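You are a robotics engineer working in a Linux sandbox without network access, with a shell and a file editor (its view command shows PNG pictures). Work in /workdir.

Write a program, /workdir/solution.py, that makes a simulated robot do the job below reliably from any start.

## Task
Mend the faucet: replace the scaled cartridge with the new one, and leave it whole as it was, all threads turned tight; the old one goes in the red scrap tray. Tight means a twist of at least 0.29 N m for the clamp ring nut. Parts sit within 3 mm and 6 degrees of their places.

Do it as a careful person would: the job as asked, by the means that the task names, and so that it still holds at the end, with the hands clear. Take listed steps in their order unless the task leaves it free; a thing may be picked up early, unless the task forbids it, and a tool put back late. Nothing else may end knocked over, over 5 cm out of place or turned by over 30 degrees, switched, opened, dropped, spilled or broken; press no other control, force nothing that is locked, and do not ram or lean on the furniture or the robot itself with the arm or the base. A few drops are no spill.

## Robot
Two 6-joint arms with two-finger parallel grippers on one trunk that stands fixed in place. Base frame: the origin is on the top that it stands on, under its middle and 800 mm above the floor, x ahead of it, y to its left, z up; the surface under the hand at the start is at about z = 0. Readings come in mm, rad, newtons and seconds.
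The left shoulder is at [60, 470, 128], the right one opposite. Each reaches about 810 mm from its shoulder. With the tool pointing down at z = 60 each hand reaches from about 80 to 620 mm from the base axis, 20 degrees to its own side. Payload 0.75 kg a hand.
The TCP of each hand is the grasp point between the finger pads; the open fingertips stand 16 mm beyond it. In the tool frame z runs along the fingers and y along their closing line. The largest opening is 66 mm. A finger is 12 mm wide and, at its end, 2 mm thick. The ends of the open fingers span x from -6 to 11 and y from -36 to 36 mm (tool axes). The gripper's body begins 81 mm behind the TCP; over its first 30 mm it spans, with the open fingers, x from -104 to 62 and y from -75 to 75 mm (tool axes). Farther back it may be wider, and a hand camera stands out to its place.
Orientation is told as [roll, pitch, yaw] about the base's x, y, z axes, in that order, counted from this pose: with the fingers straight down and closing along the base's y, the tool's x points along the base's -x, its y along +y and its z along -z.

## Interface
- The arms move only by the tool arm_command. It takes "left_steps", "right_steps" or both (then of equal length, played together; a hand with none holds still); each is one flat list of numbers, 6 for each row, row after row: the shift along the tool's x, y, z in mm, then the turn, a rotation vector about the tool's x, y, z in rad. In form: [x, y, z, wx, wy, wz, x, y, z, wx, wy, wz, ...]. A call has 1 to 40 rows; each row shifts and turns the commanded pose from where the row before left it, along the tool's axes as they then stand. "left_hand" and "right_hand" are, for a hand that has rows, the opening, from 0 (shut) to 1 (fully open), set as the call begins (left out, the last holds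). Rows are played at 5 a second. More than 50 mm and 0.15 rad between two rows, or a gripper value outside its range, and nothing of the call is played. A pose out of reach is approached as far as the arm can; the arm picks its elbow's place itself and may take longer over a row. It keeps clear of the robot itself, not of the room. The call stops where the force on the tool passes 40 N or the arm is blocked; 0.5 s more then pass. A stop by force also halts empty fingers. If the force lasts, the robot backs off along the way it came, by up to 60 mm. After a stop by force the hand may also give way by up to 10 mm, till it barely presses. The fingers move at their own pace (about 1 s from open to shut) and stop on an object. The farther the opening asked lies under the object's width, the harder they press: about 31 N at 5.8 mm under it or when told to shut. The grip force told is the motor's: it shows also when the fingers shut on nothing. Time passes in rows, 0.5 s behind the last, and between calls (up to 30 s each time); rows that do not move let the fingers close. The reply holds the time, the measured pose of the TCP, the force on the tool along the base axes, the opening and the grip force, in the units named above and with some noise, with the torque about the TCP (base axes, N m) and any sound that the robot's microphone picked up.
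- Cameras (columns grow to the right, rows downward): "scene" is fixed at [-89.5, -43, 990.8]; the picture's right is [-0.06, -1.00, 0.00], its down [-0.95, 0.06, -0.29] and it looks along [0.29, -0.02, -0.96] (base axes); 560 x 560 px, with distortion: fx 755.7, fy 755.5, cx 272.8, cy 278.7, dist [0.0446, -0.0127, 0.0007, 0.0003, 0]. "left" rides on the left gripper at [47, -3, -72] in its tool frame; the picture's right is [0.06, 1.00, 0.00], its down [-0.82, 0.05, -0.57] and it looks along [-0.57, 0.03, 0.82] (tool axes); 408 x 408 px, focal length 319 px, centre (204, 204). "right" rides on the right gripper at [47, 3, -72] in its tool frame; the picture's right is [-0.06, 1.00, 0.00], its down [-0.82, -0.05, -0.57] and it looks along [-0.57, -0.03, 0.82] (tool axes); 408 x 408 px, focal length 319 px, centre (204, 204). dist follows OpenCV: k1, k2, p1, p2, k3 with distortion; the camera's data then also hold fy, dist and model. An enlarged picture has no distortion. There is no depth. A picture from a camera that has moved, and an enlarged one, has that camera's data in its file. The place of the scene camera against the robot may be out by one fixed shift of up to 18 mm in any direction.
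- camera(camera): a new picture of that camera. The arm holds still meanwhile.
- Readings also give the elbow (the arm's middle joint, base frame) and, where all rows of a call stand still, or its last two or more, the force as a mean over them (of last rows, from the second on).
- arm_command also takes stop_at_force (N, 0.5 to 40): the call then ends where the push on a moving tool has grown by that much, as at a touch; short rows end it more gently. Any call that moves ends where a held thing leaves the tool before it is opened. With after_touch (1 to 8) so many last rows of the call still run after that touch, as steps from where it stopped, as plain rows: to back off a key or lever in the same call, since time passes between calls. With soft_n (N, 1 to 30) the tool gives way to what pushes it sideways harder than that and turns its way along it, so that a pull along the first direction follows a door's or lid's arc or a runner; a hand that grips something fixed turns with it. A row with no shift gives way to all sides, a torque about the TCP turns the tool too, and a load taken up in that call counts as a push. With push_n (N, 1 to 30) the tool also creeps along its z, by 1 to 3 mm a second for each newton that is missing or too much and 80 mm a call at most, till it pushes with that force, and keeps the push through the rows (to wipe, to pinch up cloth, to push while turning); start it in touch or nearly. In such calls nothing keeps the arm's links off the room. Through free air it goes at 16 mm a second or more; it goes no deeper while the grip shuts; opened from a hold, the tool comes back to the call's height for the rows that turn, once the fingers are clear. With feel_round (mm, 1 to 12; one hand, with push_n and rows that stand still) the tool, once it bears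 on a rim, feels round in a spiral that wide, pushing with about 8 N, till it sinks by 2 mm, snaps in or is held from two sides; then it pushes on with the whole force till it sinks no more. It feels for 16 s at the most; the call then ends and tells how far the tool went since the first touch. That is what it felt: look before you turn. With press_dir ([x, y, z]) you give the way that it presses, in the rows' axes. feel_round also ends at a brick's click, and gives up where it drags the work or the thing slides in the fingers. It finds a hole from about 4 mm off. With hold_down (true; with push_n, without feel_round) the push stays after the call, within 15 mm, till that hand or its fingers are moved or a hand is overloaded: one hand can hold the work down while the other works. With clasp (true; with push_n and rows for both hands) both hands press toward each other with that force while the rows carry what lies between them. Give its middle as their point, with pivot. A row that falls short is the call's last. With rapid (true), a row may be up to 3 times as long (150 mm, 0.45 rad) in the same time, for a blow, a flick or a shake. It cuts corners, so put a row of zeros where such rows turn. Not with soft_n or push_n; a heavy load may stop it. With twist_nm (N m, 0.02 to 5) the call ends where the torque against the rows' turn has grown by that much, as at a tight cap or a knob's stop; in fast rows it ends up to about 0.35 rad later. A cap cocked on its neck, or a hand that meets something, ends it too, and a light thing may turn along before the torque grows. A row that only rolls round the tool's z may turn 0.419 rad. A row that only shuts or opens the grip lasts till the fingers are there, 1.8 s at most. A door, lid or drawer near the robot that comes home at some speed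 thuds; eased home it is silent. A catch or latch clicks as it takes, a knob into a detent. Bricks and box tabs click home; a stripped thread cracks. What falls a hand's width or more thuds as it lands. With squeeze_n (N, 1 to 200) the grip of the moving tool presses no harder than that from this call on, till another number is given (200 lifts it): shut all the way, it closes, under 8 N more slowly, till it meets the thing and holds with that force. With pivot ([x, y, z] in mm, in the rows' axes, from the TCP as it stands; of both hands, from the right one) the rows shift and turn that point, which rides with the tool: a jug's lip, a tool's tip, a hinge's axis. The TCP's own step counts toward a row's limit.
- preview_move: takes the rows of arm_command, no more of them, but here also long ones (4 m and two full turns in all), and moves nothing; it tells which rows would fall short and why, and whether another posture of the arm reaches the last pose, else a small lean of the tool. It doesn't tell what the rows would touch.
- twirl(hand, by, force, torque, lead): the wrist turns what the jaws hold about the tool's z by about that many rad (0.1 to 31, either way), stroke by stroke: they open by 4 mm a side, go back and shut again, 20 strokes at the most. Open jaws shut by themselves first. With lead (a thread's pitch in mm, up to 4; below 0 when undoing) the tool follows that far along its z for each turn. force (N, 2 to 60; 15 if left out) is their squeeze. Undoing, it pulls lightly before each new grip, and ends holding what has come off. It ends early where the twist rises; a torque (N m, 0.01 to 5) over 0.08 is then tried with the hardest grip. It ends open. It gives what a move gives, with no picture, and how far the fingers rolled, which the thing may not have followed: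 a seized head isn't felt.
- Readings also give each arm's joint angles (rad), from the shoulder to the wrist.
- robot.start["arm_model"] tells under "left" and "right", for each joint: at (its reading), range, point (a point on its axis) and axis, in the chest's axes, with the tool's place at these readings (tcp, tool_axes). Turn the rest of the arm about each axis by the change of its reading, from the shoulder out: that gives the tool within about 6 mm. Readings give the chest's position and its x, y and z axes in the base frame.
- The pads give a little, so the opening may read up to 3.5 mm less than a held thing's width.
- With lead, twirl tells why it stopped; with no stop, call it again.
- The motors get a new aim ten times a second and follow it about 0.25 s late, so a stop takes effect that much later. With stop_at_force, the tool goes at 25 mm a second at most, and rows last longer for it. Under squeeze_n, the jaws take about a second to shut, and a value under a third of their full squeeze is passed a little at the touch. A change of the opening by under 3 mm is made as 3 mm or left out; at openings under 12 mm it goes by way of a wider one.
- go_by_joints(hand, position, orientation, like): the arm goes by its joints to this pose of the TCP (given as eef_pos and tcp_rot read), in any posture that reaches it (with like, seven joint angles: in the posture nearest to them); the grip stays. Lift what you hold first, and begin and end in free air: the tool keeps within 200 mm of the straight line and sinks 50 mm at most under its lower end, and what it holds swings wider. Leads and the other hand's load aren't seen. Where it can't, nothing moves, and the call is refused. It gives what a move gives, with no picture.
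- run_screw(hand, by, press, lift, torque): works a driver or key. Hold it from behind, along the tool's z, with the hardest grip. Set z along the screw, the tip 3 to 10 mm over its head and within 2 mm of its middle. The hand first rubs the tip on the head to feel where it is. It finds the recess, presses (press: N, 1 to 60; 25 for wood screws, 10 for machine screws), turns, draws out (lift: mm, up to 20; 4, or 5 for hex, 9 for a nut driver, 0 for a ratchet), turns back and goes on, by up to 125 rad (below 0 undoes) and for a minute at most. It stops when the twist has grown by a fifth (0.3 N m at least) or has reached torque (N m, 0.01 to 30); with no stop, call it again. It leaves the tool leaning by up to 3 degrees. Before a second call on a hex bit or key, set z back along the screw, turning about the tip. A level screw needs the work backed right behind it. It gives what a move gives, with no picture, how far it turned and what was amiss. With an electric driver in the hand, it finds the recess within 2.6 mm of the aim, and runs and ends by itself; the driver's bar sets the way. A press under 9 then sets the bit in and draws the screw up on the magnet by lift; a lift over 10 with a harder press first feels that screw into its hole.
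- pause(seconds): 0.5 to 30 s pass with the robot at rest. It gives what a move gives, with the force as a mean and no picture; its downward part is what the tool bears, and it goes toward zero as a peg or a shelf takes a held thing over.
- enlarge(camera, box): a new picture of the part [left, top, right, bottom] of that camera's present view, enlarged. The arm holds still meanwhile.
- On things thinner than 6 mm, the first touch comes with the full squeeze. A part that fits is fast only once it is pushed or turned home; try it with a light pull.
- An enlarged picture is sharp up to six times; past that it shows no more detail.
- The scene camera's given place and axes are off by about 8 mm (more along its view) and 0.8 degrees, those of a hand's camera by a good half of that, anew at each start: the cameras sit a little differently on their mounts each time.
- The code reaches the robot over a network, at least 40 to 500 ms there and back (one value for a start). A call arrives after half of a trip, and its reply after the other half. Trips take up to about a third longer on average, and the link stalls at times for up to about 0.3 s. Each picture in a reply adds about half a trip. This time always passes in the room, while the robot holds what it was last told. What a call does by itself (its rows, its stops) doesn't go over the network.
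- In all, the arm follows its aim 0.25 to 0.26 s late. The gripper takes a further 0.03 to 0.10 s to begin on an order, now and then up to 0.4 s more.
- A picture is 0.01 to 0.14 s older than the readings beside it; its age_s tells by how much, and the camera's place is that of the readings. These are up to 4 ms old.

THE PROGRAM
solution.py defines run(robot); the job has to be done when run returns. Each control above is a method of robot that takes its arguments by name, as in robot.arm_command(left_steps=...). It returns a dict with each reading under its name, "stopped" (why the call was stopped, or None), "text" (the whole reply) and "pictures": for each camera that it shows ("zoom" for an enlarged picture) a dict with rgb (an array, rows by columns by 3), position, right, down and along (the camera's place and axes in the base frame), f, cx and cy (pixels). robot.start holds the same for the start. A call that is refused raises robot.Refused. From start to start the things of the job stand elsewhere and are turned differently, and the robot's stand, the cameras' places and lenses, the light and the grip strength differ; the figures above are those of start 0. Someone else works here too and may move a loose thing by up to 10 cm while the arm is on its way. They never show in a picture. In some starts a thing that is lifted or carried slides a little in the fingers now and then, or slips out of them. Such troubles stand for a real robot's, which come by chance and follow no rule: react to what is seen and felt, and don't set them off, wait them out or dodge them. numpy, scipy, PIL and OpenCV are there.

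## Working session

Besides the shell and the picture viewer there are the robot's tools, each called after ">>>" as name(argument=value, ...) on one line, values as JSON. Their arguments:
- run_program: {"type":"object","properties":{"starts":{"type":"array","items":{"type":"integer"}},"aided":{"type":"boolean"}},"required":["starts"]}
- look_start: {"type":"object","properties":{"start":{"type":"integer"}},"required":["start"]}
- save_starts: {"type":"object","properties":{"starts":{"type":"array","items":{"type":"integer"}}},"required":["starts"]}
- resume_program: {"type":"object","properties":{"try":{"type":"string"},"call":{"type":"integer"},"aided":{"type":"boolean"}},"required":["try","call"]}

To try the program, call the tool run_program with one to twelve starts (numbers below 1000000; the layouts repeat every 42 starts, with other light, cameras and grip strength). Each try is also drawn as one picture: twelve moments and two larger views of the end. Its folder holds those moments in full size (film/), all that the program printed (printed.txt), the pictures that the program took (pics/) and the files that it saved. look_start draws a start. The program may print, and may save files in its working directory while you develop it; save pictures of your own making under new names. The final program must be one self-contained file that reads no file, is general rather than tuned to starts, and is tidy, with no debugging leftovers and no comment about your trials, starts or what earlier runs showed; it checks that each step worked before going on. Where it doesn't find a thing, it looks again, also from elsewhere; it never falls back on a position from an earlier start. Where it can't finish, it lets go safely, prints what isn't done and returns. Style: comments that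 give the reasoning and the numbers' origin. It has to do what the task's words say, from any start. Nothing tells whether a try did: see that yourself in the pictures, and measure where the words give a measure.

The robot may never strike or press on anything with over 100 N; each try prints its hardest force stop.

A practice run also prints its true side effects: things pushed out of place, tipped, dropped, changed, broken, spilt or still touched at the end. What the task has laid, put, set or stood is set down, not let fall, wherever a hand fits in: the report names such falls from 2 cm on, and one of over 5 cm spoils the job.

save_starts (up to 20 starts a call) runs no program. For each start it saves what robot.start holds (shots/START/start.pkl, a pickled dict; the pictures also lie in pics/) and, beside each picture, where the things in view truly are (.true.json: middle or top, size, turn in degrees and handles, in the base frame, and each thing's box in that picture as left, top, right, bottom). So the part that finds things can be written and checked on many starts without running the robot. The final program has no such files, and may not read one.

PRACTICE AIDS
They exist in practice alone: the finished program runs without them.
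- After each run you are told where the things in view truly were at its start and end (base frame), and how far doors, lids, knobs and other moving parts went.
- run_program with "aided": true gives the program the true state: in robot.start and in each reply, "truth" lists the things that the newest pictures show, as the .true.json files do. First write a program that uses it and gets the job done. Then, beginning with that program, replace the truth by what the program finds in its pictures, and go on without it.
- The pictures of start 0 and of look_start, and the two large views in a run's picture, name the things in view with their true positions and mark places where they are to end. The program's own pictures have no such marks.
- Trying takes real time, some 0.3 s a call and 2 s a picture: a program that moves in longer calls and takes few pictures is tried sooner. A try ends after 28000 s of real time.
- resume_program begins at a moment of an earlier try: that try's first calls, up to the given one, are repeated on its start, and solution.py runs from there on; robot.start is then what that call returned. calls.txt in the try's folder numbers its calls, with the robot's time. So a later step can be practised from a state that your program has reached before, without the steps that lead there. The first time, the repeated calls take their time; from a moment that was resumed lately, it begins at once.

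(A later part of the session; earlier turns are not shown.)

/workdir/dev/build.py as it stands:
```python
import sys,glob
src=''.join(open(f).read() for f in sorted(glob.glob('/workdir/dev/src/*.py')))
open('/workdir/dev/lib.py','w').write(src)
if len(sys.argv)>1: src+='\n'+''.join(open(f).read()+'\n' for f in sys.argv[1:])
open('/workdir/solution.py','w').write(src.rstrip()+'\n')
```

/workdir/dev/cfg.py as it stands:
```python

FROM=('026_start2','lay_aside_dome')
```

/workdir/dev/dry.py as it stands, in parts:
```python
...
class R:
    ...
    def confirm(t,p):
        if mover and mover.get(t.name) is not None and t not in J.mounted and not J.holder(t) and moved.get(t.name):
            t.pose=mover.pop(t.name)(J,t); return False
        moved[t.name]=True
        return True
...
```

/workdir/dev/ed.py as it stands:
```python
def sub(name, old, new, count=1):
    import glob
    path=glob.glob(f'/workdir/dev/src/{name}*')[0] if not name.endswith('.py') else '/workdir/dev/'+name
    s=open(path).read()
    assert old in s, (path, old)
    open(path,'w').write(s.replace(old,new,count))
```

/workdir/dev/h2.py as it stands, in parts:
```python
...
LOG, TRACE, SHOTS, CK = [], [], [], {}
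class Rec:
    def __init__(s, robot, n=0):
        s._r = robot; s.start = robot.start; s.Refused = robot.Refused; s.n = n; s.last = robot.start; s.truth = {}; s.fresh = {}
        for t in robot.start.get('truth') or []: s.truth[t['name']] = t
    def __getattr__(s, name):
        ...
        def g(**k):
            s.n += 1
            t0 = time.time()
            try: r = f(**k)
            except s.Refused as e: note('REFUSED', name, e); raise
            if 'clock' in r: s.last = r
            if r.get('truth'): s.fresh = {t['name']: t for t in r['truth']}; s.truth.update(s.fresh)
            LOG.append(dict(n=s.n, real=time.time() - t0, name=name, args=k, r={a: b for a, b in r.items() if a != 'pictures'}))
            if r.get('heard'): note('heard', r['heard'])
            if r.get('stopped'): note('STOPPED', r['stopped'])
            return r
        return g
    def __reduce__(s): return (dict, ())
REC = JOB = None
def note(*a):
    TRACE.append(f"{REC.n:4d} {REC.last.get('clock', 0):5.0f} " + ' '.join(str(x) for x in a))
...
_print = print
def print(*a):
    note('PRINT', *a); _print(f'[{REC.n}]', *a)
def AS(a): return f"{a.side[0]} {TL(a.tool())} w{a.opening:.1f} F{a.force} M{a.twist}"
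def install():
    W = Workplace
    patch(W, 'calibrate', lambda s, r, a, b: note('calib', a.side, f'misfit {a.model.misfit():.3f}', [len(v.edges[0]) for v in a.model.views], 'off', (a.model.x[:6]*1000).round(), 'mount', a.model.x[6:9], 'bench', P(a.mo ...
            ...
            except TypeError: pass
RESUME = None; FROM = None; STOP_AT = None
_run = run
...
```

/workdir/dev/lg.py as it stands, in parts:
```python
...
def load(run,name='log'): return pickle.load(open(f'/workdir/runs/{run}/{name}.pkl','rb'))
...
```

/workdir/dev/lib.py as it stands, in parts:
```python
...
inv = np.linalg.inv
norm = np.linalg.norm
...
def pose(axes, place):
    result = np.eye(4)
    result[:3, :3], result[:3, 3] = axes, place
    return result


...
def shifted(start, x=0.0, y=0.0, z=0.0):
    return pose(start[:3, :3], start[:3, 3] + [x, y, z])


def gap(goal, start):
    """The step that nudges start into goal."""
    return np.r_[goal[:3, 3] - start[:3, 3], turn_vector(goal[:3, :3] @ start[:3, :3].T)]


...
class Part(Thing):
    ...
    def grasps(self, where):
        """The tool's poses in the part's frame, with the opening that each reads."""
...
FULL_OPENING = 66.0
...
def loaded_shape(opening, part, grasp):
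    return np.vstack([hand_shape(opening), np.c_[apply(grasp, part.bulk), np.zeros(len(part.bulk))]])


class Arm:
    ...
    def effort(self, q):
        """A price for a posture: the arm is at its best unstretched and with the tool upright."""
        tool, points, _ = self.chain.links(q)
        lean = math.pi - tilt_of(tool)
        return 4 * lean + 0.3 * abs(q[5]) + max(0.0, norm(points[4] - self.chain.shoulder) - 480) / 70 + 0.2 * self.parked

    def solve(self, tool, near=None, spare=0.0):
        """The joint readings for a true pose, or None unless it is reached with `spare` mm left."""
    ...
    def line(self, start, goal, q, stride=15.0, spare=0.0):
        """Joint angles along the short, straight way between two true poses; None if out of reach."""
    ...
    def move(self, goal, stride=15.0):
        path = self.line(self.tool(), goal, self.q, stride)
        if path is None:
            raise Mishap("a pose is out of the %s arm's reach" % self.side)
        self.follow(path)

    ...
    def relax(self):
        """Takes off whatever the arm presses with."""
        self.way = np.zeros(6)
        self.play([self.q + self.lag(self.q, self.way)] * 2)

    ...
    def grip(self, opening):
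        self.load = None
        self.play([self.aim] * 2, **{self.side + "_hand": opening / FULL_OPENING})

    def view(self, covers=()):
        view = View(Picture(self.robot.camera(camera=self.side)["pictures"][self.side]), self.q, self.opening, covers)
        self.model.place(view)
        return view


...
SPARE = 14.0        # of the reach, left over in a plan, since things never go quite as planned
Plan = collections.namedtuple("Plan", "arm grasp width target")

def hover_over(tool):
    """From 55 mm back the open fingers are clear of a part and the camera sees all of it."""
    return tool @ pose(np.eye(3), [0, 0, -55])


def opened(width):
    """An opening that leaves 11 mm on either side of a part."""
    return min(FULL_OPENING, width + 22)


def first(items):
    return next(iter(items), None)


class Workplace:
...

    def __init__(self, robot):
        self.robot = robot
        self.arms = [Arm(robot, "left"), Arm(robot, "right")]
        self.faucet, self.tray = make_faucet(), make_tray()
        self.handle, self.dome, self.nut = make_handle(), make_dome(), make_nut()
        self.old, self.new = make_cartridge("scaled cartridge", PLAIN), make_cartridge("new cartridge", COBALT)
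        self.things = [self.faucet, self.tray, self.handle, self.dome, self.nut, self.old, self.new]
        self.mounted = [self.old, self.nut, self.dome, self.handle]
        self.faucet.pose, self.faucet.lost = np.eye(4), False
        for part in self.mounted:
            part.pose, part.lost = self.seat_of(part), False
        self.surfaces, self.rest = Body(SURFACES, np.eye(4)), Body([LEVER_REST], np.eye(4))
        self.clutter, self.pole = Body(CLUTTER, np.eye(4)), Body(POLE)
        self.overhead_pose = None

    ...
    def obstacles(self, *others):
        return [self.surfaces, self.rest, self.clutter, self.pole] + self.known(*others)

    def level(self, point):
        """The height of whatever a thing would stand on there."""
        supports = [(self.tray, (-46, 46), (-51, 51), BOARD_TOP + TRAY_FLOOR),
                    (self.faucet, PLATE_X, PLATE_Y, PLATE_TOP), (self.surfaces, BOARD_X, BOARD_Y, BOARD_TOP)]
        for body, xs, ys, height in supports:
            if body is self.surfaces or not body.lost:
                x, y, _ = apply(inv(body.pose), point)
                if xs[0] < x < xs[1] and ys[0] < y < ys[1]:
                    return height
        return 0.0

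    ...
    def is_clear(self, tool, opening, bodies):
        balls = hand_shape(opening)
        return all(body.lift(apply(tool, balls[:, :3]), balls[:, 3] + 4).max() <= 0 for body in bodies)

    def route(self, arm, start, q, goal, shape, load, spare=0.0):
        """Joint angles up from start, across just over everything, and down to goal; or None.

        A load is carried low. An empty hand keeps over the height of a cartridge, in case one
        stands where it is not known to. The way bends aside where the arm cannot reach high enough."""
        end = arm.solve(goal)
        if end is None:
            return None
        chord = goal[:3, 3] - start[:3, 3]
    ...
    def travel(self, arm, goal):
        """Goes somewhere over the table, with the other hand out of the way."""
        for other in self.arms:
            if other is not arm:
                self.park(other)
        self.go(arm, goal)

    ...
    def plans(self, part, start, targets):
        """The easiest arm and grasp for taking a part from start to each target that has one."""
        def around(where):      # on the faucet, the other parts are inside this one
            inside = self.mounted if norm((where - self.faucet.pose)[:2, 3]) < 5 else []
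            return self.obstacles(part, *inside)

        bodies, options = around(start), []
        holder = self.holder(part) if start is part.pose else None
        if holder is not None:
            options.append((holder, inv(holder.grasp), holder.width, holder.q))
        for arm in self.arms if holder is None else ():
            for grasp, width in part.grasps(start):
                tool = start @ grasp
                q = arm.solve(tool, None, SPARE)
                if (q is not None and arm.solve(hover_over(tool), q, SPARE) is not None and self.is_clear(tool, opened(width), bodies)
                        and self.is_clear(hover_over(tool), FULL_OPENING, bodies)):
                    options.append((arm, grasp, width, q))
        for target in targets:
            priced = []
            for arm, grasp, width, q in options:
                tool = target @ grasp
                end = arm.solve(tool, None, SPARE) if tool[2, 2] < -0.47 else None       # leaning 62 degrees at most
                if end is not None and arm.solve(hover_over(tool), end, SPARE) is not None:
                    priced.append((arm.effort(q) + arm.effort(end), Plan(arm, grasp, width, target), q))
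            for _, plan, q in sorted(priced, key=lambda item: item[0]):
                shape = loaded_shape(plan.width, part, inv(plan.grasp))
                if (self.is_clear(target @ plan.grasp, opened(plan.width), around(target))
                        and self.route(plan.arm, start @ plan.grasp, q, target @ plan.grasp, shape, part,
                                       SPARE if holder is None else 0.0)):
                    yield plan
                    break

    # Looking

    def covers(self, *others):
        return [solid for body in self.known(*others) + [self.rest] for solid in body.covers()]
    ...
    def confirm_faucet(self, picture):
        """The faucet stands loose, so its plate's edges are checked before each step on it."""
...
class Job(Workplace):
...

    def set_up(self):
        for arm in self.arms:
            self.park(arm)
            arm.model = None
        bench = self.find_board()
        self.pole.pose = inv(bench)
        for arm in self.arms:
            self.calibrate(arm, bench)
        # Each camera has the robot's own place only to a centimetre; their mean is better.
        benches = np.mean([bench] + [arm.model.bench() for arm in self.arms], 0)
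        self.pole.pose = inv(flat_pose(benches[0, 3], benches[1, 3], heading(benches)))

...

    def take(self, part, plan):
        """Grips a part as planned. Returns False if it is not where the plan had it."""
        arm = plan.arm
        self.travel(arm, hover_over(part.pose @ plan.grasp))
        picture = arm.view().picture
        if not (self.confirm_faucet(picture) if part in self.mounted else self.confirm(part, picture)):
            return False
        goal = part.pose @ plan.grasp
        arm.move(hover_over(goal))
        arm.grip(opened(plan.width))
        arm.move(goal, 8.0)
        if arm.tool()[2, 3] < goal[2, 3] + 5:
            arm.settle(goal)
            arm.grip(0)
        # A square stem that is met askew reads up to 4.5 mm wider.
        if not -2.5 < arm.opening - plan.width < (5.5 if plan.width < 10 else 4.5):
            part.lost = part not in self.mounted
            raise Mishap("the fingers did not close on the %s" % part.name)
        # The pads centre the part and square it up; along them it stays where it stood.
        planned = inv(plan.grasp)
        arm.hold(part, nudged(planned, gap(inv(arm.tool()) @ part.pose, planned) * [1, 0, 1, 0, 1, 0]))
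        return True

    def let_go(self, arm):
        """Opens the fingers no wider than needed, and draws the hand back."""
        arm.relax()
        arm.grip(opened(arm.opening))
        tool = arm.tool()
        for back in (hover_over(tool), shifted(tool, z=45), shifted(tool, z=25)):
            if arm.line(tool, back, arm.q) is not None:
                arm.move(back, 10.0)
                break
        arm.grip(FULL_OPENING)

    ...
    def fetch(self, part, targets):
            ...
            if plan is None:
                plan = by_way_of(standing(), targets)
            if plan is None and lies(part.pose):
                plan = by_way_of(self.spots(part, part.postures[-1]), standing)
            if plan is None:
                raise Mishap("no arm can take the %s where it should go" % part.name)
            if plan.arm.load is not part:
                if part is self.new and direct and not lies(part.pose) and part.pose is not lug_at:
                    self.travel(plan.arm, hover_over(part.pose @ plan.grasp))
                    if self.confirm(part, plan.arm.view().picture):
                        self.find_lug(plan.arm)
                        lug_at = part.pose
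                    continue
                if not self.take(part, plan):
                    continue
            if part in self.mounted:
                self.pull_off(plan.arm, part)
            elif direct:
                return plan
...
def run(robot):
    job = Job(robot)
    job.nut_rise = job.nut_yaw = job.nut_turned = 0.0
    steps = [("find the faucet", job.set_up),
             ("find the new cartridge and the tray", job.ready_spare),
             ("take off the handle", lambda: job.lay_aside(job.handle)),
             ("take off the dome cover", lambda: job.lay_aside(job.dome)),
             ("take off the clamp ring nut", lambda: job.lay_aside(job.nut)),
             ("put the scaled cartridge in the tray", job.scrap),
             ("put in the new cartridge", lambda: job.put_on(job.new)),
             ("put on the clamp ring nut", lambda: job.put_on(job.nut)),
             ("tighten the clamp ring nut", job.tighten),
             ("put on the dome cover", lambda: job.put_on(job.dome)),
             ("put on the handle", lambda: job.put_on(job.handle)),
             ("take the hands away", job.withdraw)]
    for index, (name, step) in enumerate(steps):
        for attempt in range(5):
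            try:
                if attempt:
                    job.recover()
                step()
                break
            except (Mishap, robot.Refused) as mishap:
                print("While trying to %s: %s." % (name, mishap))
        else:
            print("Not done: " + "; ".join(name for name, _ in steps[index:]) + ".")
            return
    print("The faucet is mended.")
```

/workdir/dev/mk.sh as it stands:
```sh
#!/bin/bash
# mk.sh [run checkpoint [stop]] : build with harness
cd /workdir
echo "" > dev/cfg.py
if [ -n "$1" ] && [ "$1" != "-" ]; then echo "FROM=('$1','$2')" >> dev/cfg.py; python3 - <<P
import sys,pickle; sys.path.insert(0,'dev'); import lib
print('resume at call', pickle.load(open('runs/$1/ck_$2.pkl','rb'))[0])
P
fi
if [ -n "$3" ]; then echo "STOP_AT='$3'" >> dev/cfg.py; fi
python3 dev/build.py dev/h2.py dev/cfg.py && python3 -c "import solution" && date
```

```bash
cd /workdir/dev; cat > t5.py <<'E'
from ed import sub
sub('55','''def hover_over(tool):
    """From 55 mm back the open fingers are clear of a part and the camera sees all of it."""
    return tool @ pose(np.eye(3), [0, 0, -55])


''','')
sub('55','''    def level(self, point):
''','''    def around(self, part, where):
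        """What the hand must keep off with a part there. On the faucet, the others are inside it."""
        inside = self.mounted if norm((where - self.faucet.pose)[:2, 3]) < 8 else []
        return self.obstacles(part, *inside)

    def level(self, point):
''')
sub('55','''    def route(self, arm,''','''    def hover(self, arm, tool, bodies, spare=0.0):
        """From 55 mm back, or else up, the open fingers are clear of a part and the camera sees it."""
        return first(hover for hover in (tool @ pose(np.eye(3), [0, 0, -55]), shifted(tool, z=55))
                     if arm.solve(hover, None, spare) is not None and self.is_clear(hover, FULL_OPENING, bodies))

    def route(self, arm,''')
sub('55','''        def around(where):      # on the faucet, the other parts are inside this one
            inside = self.mounted if norm((where - self.faucet.pose)[:2, 3]) < 5 else []
            return self.obstacles(part, *inside)

        bodies, options = around(start), []
        holder = self.holder(part) if start is part.pose else None
        if holder is not None:
            options.append((holder, inv(holder.grasp), holder.width, holder.q))
        for arm in self.arms if holder is None else ():
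            for grasp, width in part.grasps(start):
                tool = start @ grasp
                q = arm.solve(tool, None, SPARE)
                if (q is not None and arm.solve(hover_over(tool), q, SPARE) is not None and self.is_clear(tool, opened(width), bodies)
                        and self.is_clear(hover_over(tool), FULL_OPENING, bodies)):
                    options.append((arm, grasp, width, q))
        for target in targets:
            priced = []
            for arm, grasp, width, q in options:
                tool = target @ grasp
                end = arm.solve(tool, None, SPARE) if tool[2, 2] < -0.47 else None       # leaning 62 degrees at most
                if end is not None and arm.solve(hover_over(tool), end, SPARE) is not None:
                    priced.append((arm.effort(q) + arm.effort(end), Plan(arm, grasp, width, target), q))
            for _, plan, q in sorted(priced, key=lambda item: item[0]):
                shape = loaded_shape(plan.width, part, inv(plan.grasp))
                if (self.is_clear(target @ plan.grasp, opened(plan.width), around(target))
                        and self.route(plan.arm, start @ plan.grasp, q, target @ plan.grasp, shape, part,
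                                       SPARE if holder is None else 0.0)):
                    yield plan
                    break
''','''        holder = self.holder(part) if start is part.pose else None
        spare = SPARE if holder is None else SPARE / 3

        def has_room(arm, grasp, width, where):
            bodies = self.around(part, where)
            return (self.is_clear(where @ grasp, opened(width), bodies)
                    and self.hover(arm, where @ grasp, bodies, spare) is not None)

        options = [] if holder is None else [(holder, inv(holder.grasp), holder.width, holder.q)]
        for arm in self.arms if holder is None else ():
            for grasp, width in part.grasps(start):
                q = arm.solve(start @ grasp, None, spare)
                if q is not None and has_room(arm, grasp, width, start):
                    options.append((arm, grasp, width, q))
        for target in targets:
            priced = []
            for arm, grasp, width, q in options:
                tool = target @ grasp
                end = arm.solve(tool, None, spare) if tool[2, 2] < -0.47 else None      # leaning 62 degrees at most
                if end is not None:
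                    priced.append((arm.effort(q) + arm.effort(end), Plan(arm, grasp, width, target), q))
            for _, plan, q in sorted(priced, key=lambda item: item[0]):
                arm, grasp, width, _ = plan
                if has_room(arm, grasp, width, target) and self.route(
                        arm, start @ grasp, q, target @ grasp, loaded_shape(width, part, inv(grasp)), part, spare):
                    yield plan
                    break
''')
sub('60','''    def take(self, part, plan):
        """Grips a part as planned. Returns False if it is not where the plan had it."""
        arm = plan.arm
        self.travel(arm, hover_over(part.pose @ plan.grasp))
        picture = arm.view().picture
        if not (self.confirm_faucet(picture) if part in self.mounted else self.confirm(part, picture)):
            return False
        goal = part.pose @ plan.grasp
        arm.move(hover_over(goal))
''','''    def approach(self, part, plan):
        """Brings the open hand over a part and looks. Returns whether it is where the plan had it."""
        self.travel(plan.arm, self.hover(plan.arm, part.pose @ plan.grasp, self.around(part, part.pose)))
        picture = plan.arm.view().picture
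        return self.confirm_faucet(picture) if part in self.mounted else self.confirm(part, picture)

    def take(self, part, plan):
        """Grips a part as planned. Returns False if it is not where the plan had it."""
        arm, before = plan.arm, part.pose
        if not self.approach(part, plan):
            return False
        goal = part.pose @ plan.grasp
        if norm(gap(part.pose, before)[:3]) > 3:
            arm.move(part.pose @ inv(before) @ arm.tool())
''')
sub('60','''        arm.relax()
        arm.grip(opened(arm.opening))
        tool = arm.tool()
        for back in (hover_over(tool), shifted(tool, z=45), shifted(tool, z=25)):
            if arm.line(tool, back, arm.q) is not None:
''','''        bodies = self.obstacles() if arm.load is None else self.around(arm.load, arm.load.pose)
        arm.relax()
        arm.grip(opened(arm.opening))
        tool = arm.tool()
        for back in (self.hover(arm, tool, bodies), shifted(tool, z=45), shifted(tool, z=25)):
            if back is not None and arm.line(tool, back, arm.q) is not None:
''')
sub('60','''                    self.travel(plan.arm, hover_over(part.pose @ plan.grasp))
                    if self.confirm(part, plan.arm.view().picture):
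''','''                    if self.approach(part, plan):
''')
sub('60','''    def set_up(self):
''','''    def __init__(self, robot):
        super().__init__(robot)
        self.nut_rise = 0.0         # over its seat, along the thread
        self.nut_yaw = 0.0          # of the hand that turns it
        self.nut_turned = 0.0       # since it was put on

    def set_up(self):
''')
sub('60','''    job.nut_rise = job.nut_yaw = job.nut_turned = 0.0
''','')
sub('h2.py','''            if r.get('stopped'): note('STOPPED', r['stopped'])
''','''            if r.get('stopped'): note('STOPPED', r['stopped'])
            if r.get('clock', 0) > MAXCLOCK: note('ABORT clock'); raise SystemExit
''')
sub('h2.py','''    note('PRINT', *a); _print(f'[{REC.n}]', *a)
''','''    note('PRINT', *a); _print(f'[{REC.n}]', *a)
    CK['mishaps'] = CK.get('mishaps', 0) + ('While' in a[0])
    if CK['mishaps'] > MAXMISHAPS: raise SystemExit
''')
sub('h2.py','RESUME = None; FROM','MAXCLOCK = 1100; MAXMISHAPS = 3; RESUME = None; FROM')
E
python3 t5.py; python3 build.py; (python3 dry.py 28 0 21 15 | cut -c1-260 > o1.txt &  python3 dry.py 29 33 30 2 > o2.txt; wait); cat o1.txt o2.txt | cut -c1-330
```

```text
28 [200.   0.] ok 11s sim 674 new:l20/20[ 36. 144.]L new:l45/45[ -3. 132.] handle:r-0/-0[110. -30.] dome:l-0/-0[128.  83.] clamp:l-0/-0[ 84. 179.] scaled:r-0/-0[ 100. -230.] new:l-0/-0[0. 0.] clamp:l-0/-0[0. 0.] clamp:l-0/-0[0. 0.] dome:l-0/-0[0. 0.] handle:r-
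0 [200.   0.] ok 12s sim 665 new:l-0/-0[ 38. 158.]L new:l45/45[ -3. 132.] handle:r-0/-0[110. -30.] dome:l-0/-0[128.  83.] clamp:l-0/-0[ 84. 179.] scaled:r-0/-0[ 100. -230.] new:l-0/-0[0. 0.] clamp:l-0/-0[0. 0.] clamp:l-0/-0[0. 0.] dome:l-0/-0[0. 0.] handle:r-0
21 [200.  50.] ok 7s sim 591 handle:l-0/17[ -6. 205.] dome:l-0/-0[128.  83.] clamp:l-0/-0[ 84. 179.] scaled:r12/12[ 100. -230.] new:l-0/-0[0. 0.] clamp:l-0/-0[0. 0.] clamp:l-0/-0[0. 0.] dome:l-0/-0[0. 0.] handle:l17/-0[0. 0.]
15 [250. 100.] ok 7s sim 580 handle:l-0/-0[110. -30.] dome:l-0/-0[128.  63.] clamp:l-0/-0[  4. 139.] scaled:r24/24[ 100. -230.] new:l-0/-0[0. 0.] clamp:l-0/-0[0. 0.] clamp:l-0/-0[0. 0.] dome:l-0/-0[0. 0.] handle:l-0/-0[0. 0.]
29 [250.  50.] ok 22s sim 636 new:l-0/-0[-36. 156.]L new:l45/45[ -3. 132.] handle:l-0/-0[110. -30.] dome:l-0/-0[128.  63.] clamp:l-0/-0[ 84. 159.] scaled:r12/12[ 100. -230.] new:l-0/-0[0. 0.] clamp:l-0/-0[0. 0.] clamp:l-0/-0[0. 0.] dome:l-0/-0[0. 0.] handle:l-0/-0[0. 0.]
33 [200. -50.] ok 10s sim 632 new:r20/20[  -3. -214.]L new:r45/45[ -23. -188.] handle:r-0/-0[110. -30.] dome:r-0/-0[ -52. -257.] clamp:r-0/-0[124.  59.] scaled:r-0/-0[ 100. -230.] new:r-0/-0[0. 0.] clamp:r-0/-0[0. 0.] clamp:r-0/-0[0. 0.] dome:r-0/-0[0. 0.] handle:r-0/-0[0. 0.]
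30 [250. -50.] ok 7s sim 575 handle:r-0/-0[110. -30.] dome:r-0/-0[ -32. -197.] clamp:r-0/-0[   4. -261.] scaled:r-0/-0[ 100. -230.] new:r12/12[0. 0.] clamp:r-0/-0[0. 0.] clamp:r-0/-0[0. 0.] dome:r-0/-0[0. 0.] handle:r-0/-0[0. 0.]
2 [200.  50.] ok 7s sim 596 handle:l-0/-0[110. -30.] dome:l-0/-0[128.  63.] clamp:l-0/-0[  4. 139.] scaled:r12/12[ 100. -230.] new:l-0/-0[0. 0.] clamp:l-0/-0[0. 0.] clamp:l-0/-0[0. 0.] dome:l-0/-0[0. 0.] handle:l-0/-0[0. 0.]
```

```bash
cd /workdir; dev/mk.sh
```

```text
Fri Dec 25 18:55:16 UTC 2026
```

>>> run_program(starts=[3,30,21,0], aided=true)

```text
start 3: the program ran to its end; ended at 923 s after 521 calls; force stops 0; side effects: none; picture: runs/029_start3/film.png
truly, at the start (base frame, mm): new cartridge middle [278.0, 223.0, 46.0], turned 90.0 degrees; dome cover middle [200.0, 50.0, 102.0], turned -90.0 degrees; faucet handle middle [200.0, 16.0, 136.0], turned -90.0 degrees; scrap top [300.0, -180.0, 13.0], turned -90.0 degrees; red scrap tray middle [300.0, -180.0, 23.0], turned -90.0 degrees; faucet leaflet middle [483.0, 40.0, 133.0], turned -90.0 degrees; faucet body middle [200.0, 22.0, 52.0], turned -90.0 degrees; blue work board middle [240.0, 40.0, 13.0], turned -90.0 degrees; new toilet roll middle [510.0, -270.0, 57.0], turned 0.0 degrees; measuring jug middle [470.0, 370.0, 73.0], turned 140.0 degrees; glass cleaner spray middle [500.0, 515.0, 135.0], turned 0.0 degrees; cleaning check card middle [230.0, -440.0, 0.0], turned -88.0 degrees
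truly, at the end (base frame, mm): dome cover middle [200.0, 51.0, 102.0], turned -95.0 degrees; faucet handle middle [200.0, 18.0, 136.0], turned -91.0 degrees; scaled cartridge middle [304.0, -181.0, 50.0], turned -90.0 degrees; scrap top [300.0, -179.0, 13.0], turned -90.0 degrees; cleaning check card middle [230.0, -440.0, 0.0], turned -88.0 degrees; mug middle [300.0, 570.0, 48.0], turned 0.0 degrees; check stamp middle [400.0, -360.0, 35.0], turned -90.0 degrees; measuring jug middle [470.0, 370.0, 73.0], turned 140.0 degrees; glass cleaner spray middle [500.0, 515.0, 135.0], turned 0.0 degrees; ink pad middle [414.0, -525.0, 7.0], turned 0.0 degrees; red scrap tray middle [300.0, -179.0, 23.0], turned -90.0 degrees; new toilet roll middle [510.0, -270.0, 57.0], turned 0.0 degrees
truly, parts that move: ink pad lid turns from 0 (shut) to 180 (open) degrees: 180 at the start, 180 to 180 on the way, 180 at the end
[432] The nut is tight: 0.53 N m after 3.1 turns.
[521] The faucet is mended.

start 30: the program ran to its end; ended at 869 s after 490 calls; force stops 0; side effects: none; picture: runs/029_start30/film.png
truly, at the start (base frame, mm): new cartridge middle [263.0, 45.0, 46.0], turned -13.0 degrees; dome cover middle [250.0, -50.0, 102.0], turned -90.0 degrees; faucet handle middle [250.0, -84.0, 136.0], turned -90.0 degrees; scrap top [350.0, -280.0, 13.0], turned -90.0 degrees; check stamp middle [450.0, -460.0, 35.0], turned -90.0 degrees; new toilet roll middle [560.0, -370.0, 57.0], turned 0.0 degrees; faucet body middle [250.0, -78.0, 52.0], turned -90.0 degrees; blue work board middle [290.0, -60.0, 13.0], turned -90.0 degrees; red scrap tray middle [350.0, -280.0, 23.0], turned -90.0 degrees; night light middle [625.0, -560.0,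 163.0], turned -90.0 degrees; faucet leaflet middle [533.0, -60.0, 133.0], turned -90.0 degrees; cleaning check card middle [280.0, -540.0, 0.0], turned -88.0 degrees; ink pad middle [464.0, -625.0, 7.0], turned 0.0 degrees; ink pad lid middle [535.0, -625.0, 2.0], turned to 180.0 degrees (shut 0.0, open 180.0); measuring jug middle [520.0, 270.0, 73.0], turned 140.0 degrees; pack of baby wipes middle [550.0, -400.0, 637.0], turned -90.0 degrees
truly, at the end (base frame, mm): new cartridge middle [249.0, -51.0, 98.0], turned -91.0 degrees; dome cover middle [250.0, -50.0, 102.0], turned -91.0 degrees; faucet handle middle [249.0, -84.0, 136.0], turned -91.0 degrees; scaled cartridge middle [353.0, -284.0, 50.0], turned -90.0 degrees; scrap top [350.0, -280.0, 13.0], turned -90.0 degrees; cleaning check card middle [280.0, -540.0, 0.0], turned -88.0 degrees; red scrap tray middle [350.0, -280.0, 23.0], turned -90.0 degrees; check stamp middle [450.0, -460.0, 35.0], turned -90.0 degrees; measuring jug middle [520.0, 270.0, 73.0], turned 140.0 degrees; new toilet roll middle [560.0, -370.0, 57.0], turned 0.0 degrees; ink pad middle [464.0, -625.0, 7.0], turned 0.0 degrees; night light middle [625.0, -560.0, 163.0], turned -90.0 degrees; faucet body middle [250.0, -79.0, 52.0], turned -90.0 degrees; ink pad lid middle [535.0, -625.0, 2.0], turned to 180.0 degrees (shut 0.0, open 180.0)
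truly, parts that move: ink pad lid turns from 0 (shut) to 180 (open) degrees: 180 at the start, 180 to 180 on the way, 180 at the end
[418] The nut is tight: 0.51 N m after 3.1 turns.
[490] The faucet is mended.

start 21: the program ran to its end; ended at 1005 s after 485 calls; force stops 0; side effects: none; picture: runs/029_start21/film.png
truly, at the start (base frame, mm): new cartridge middle [286.0, 33.0, 46.0], turned -102.0 degrees; dome cover middle [200.0, 50.0, 102.0], turned -90.0 degrees; faucet handle middle [200.0, 16.0, 136.0], turned -90.0 degrees; scrap top [300.0, -180.0, 13.0], turned -90.0 degrees; red scrap tray middle [300.0, -180.0, 23.0], turned -90.0 degrees; faucet body middle [200.0, 22.0, 52.0], turned -90.0 degrees; blue work board middle [240.0, 40.0, 13.0], turned -90.0 degrees; new toilet roll middle [510.0, -270.0, 57.0], turned 0.0 degrees; faucet leaflet middle [485.0, 42.0, 133.0], turned -90.0 degrees; check stamp middle [400.0, -360.0, 35.0], turned -90.0 degrees; cleaning check card middle [230.0, -440.0, 0.0], turned -88.0 degrees; measuring jug middle [470.0, 370.0, 73.0], turned 140.0 degrees
truly, at the end (base frame, mm): new cartridge middle [200.0, 50.0, 98.0], turned -90.0 degrees; dome cover middle [200.0, 51.0, 102.0], turned -89.0 degrees; faucet handle middle [200.0, 18.0, 136.0], turned -91.0 degrees; scaled cartridge middle [302.0, -180.0, 50.0], turned -91.0 degrees; scrap top [300.0, -179.0, 13.0], turned -90.0 degrees; cleaning check card middle [230.0, -440.0, 0.0], turned -88.0 degrees; check stamp middle [400.0, -360.0, 35.0], turned -90.0 degrees; measuring jug middle [470.0, 370.0, 73.0], turned 140.0 degrees; ink pad middle [414.0, -525.0, 7.0], turned 0.0 degrees; red scrap tray middle [300.0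, -179.0, 23.0], turned -90.0 degrees; new toilet roll middle [510.0, -270.0, 57.0], turned 0.0 degrees
truly, parts that move: ink pad lid turns from 0 (shut) to 180 (open) degrees: 180 at the start, 180 to 180 on the way, 180 at the end
[416] The nut is tight: 0.44 N m after 3.1 turns.
[485] The faucet is mended.

start 0: the program ran to its end; ended at 696 s after 274 calls; force stops 0; side effects: none; picture: runs/029_start0/film.png
truly, at the start (base frame, mm): new cartridge middle [44.0, 85.0, 17.0], turned 93.0 degrees; dome cover middle [200.0, 0.0, 102.0], turned -90.0 degrees; faucet handle middle [200.0, -34.0, 136.0], turned -90.0 degrees; scrap top [300.0, -230.0, 13.0], turned -90.0 degrees; faucet leaflet middle [483.0, -10.0, 133.0], turned -90.0 degrees; red scrap tray middle [300.0, -230.0, 23.0], turned -90.0 degrees; faucet body middle [200.0, -28.0, 52.0], turned -90.0 degrees; blue work board middle [240.0, -10.0, 13.0], turned -90.0 degrees; measuring jug middle [470.0, 320.0, 73.0], turned 140.0 degrees; new toilet roll middle [510.0, -320.0, 57.0], turned 0.0 degrees; check stamp middle [400.0, -410.0, 35.0], turned -90.0 degrees; cleaning check card middle [230.0, -490.0, 0.0], turned -88.0 degrees
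truly, at the end (base frame, mm): new cartridge middle [44.0, 85.0, 17.0], turned 93.0 degrees; clamp ring nut middle [325.0, 79.0, 20.0], turned -48.0 degrees; dome cover middle [209.0, 143.0, 27.0], turned -90.0 degrees; faucet handle middle [313.0, -63.0, 23.0], turned -90.0 degrees; scaled cartridge middle [304.0, -230.0, 50.0], turned -91.0 degrees; scrap top [300.0, -230.0, 13.0], turned -90.0 degrees; faucet body middle [200.0, -28.0, 52.0], turned -90.0 degrees; check stamp middle [400.0, -410.0, 35.0], turned -90.0 degrees; cleaning check card middle [230.0, -490.0, 0.0], turned -88.0 degrees; blue work board middle [240.0, -10.0, 13.0], turned -90.0 degrees; red scrap tray middle [300.0, -230.0, 23.0], turned -90.0 degrees; new toilet roll middle [510.0, -320.0, 57.0], turned 0.0 degrees
truly, parts that move: ink pad lid turns from 0 (shut) to 180 (open) degrees: 180 at the start, 180 to 180 on the way, 180 at the end
[229] While trying to put in the new cartridge: the new cartridge could not be got hold of.
[266] While trying to put in the new cartridge: the left arm has no way to where it should go.
[270] While trying to put in the new cartridge: the left arm has no way to where it should go.
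[274] While trying to put in the new cartridge: the left arm has no way to where it should go.
```

```bash
ls /workdir/runs | tail -5
```

```text
028_start28
029_start0
029_start21
029_start3
029_start30
```

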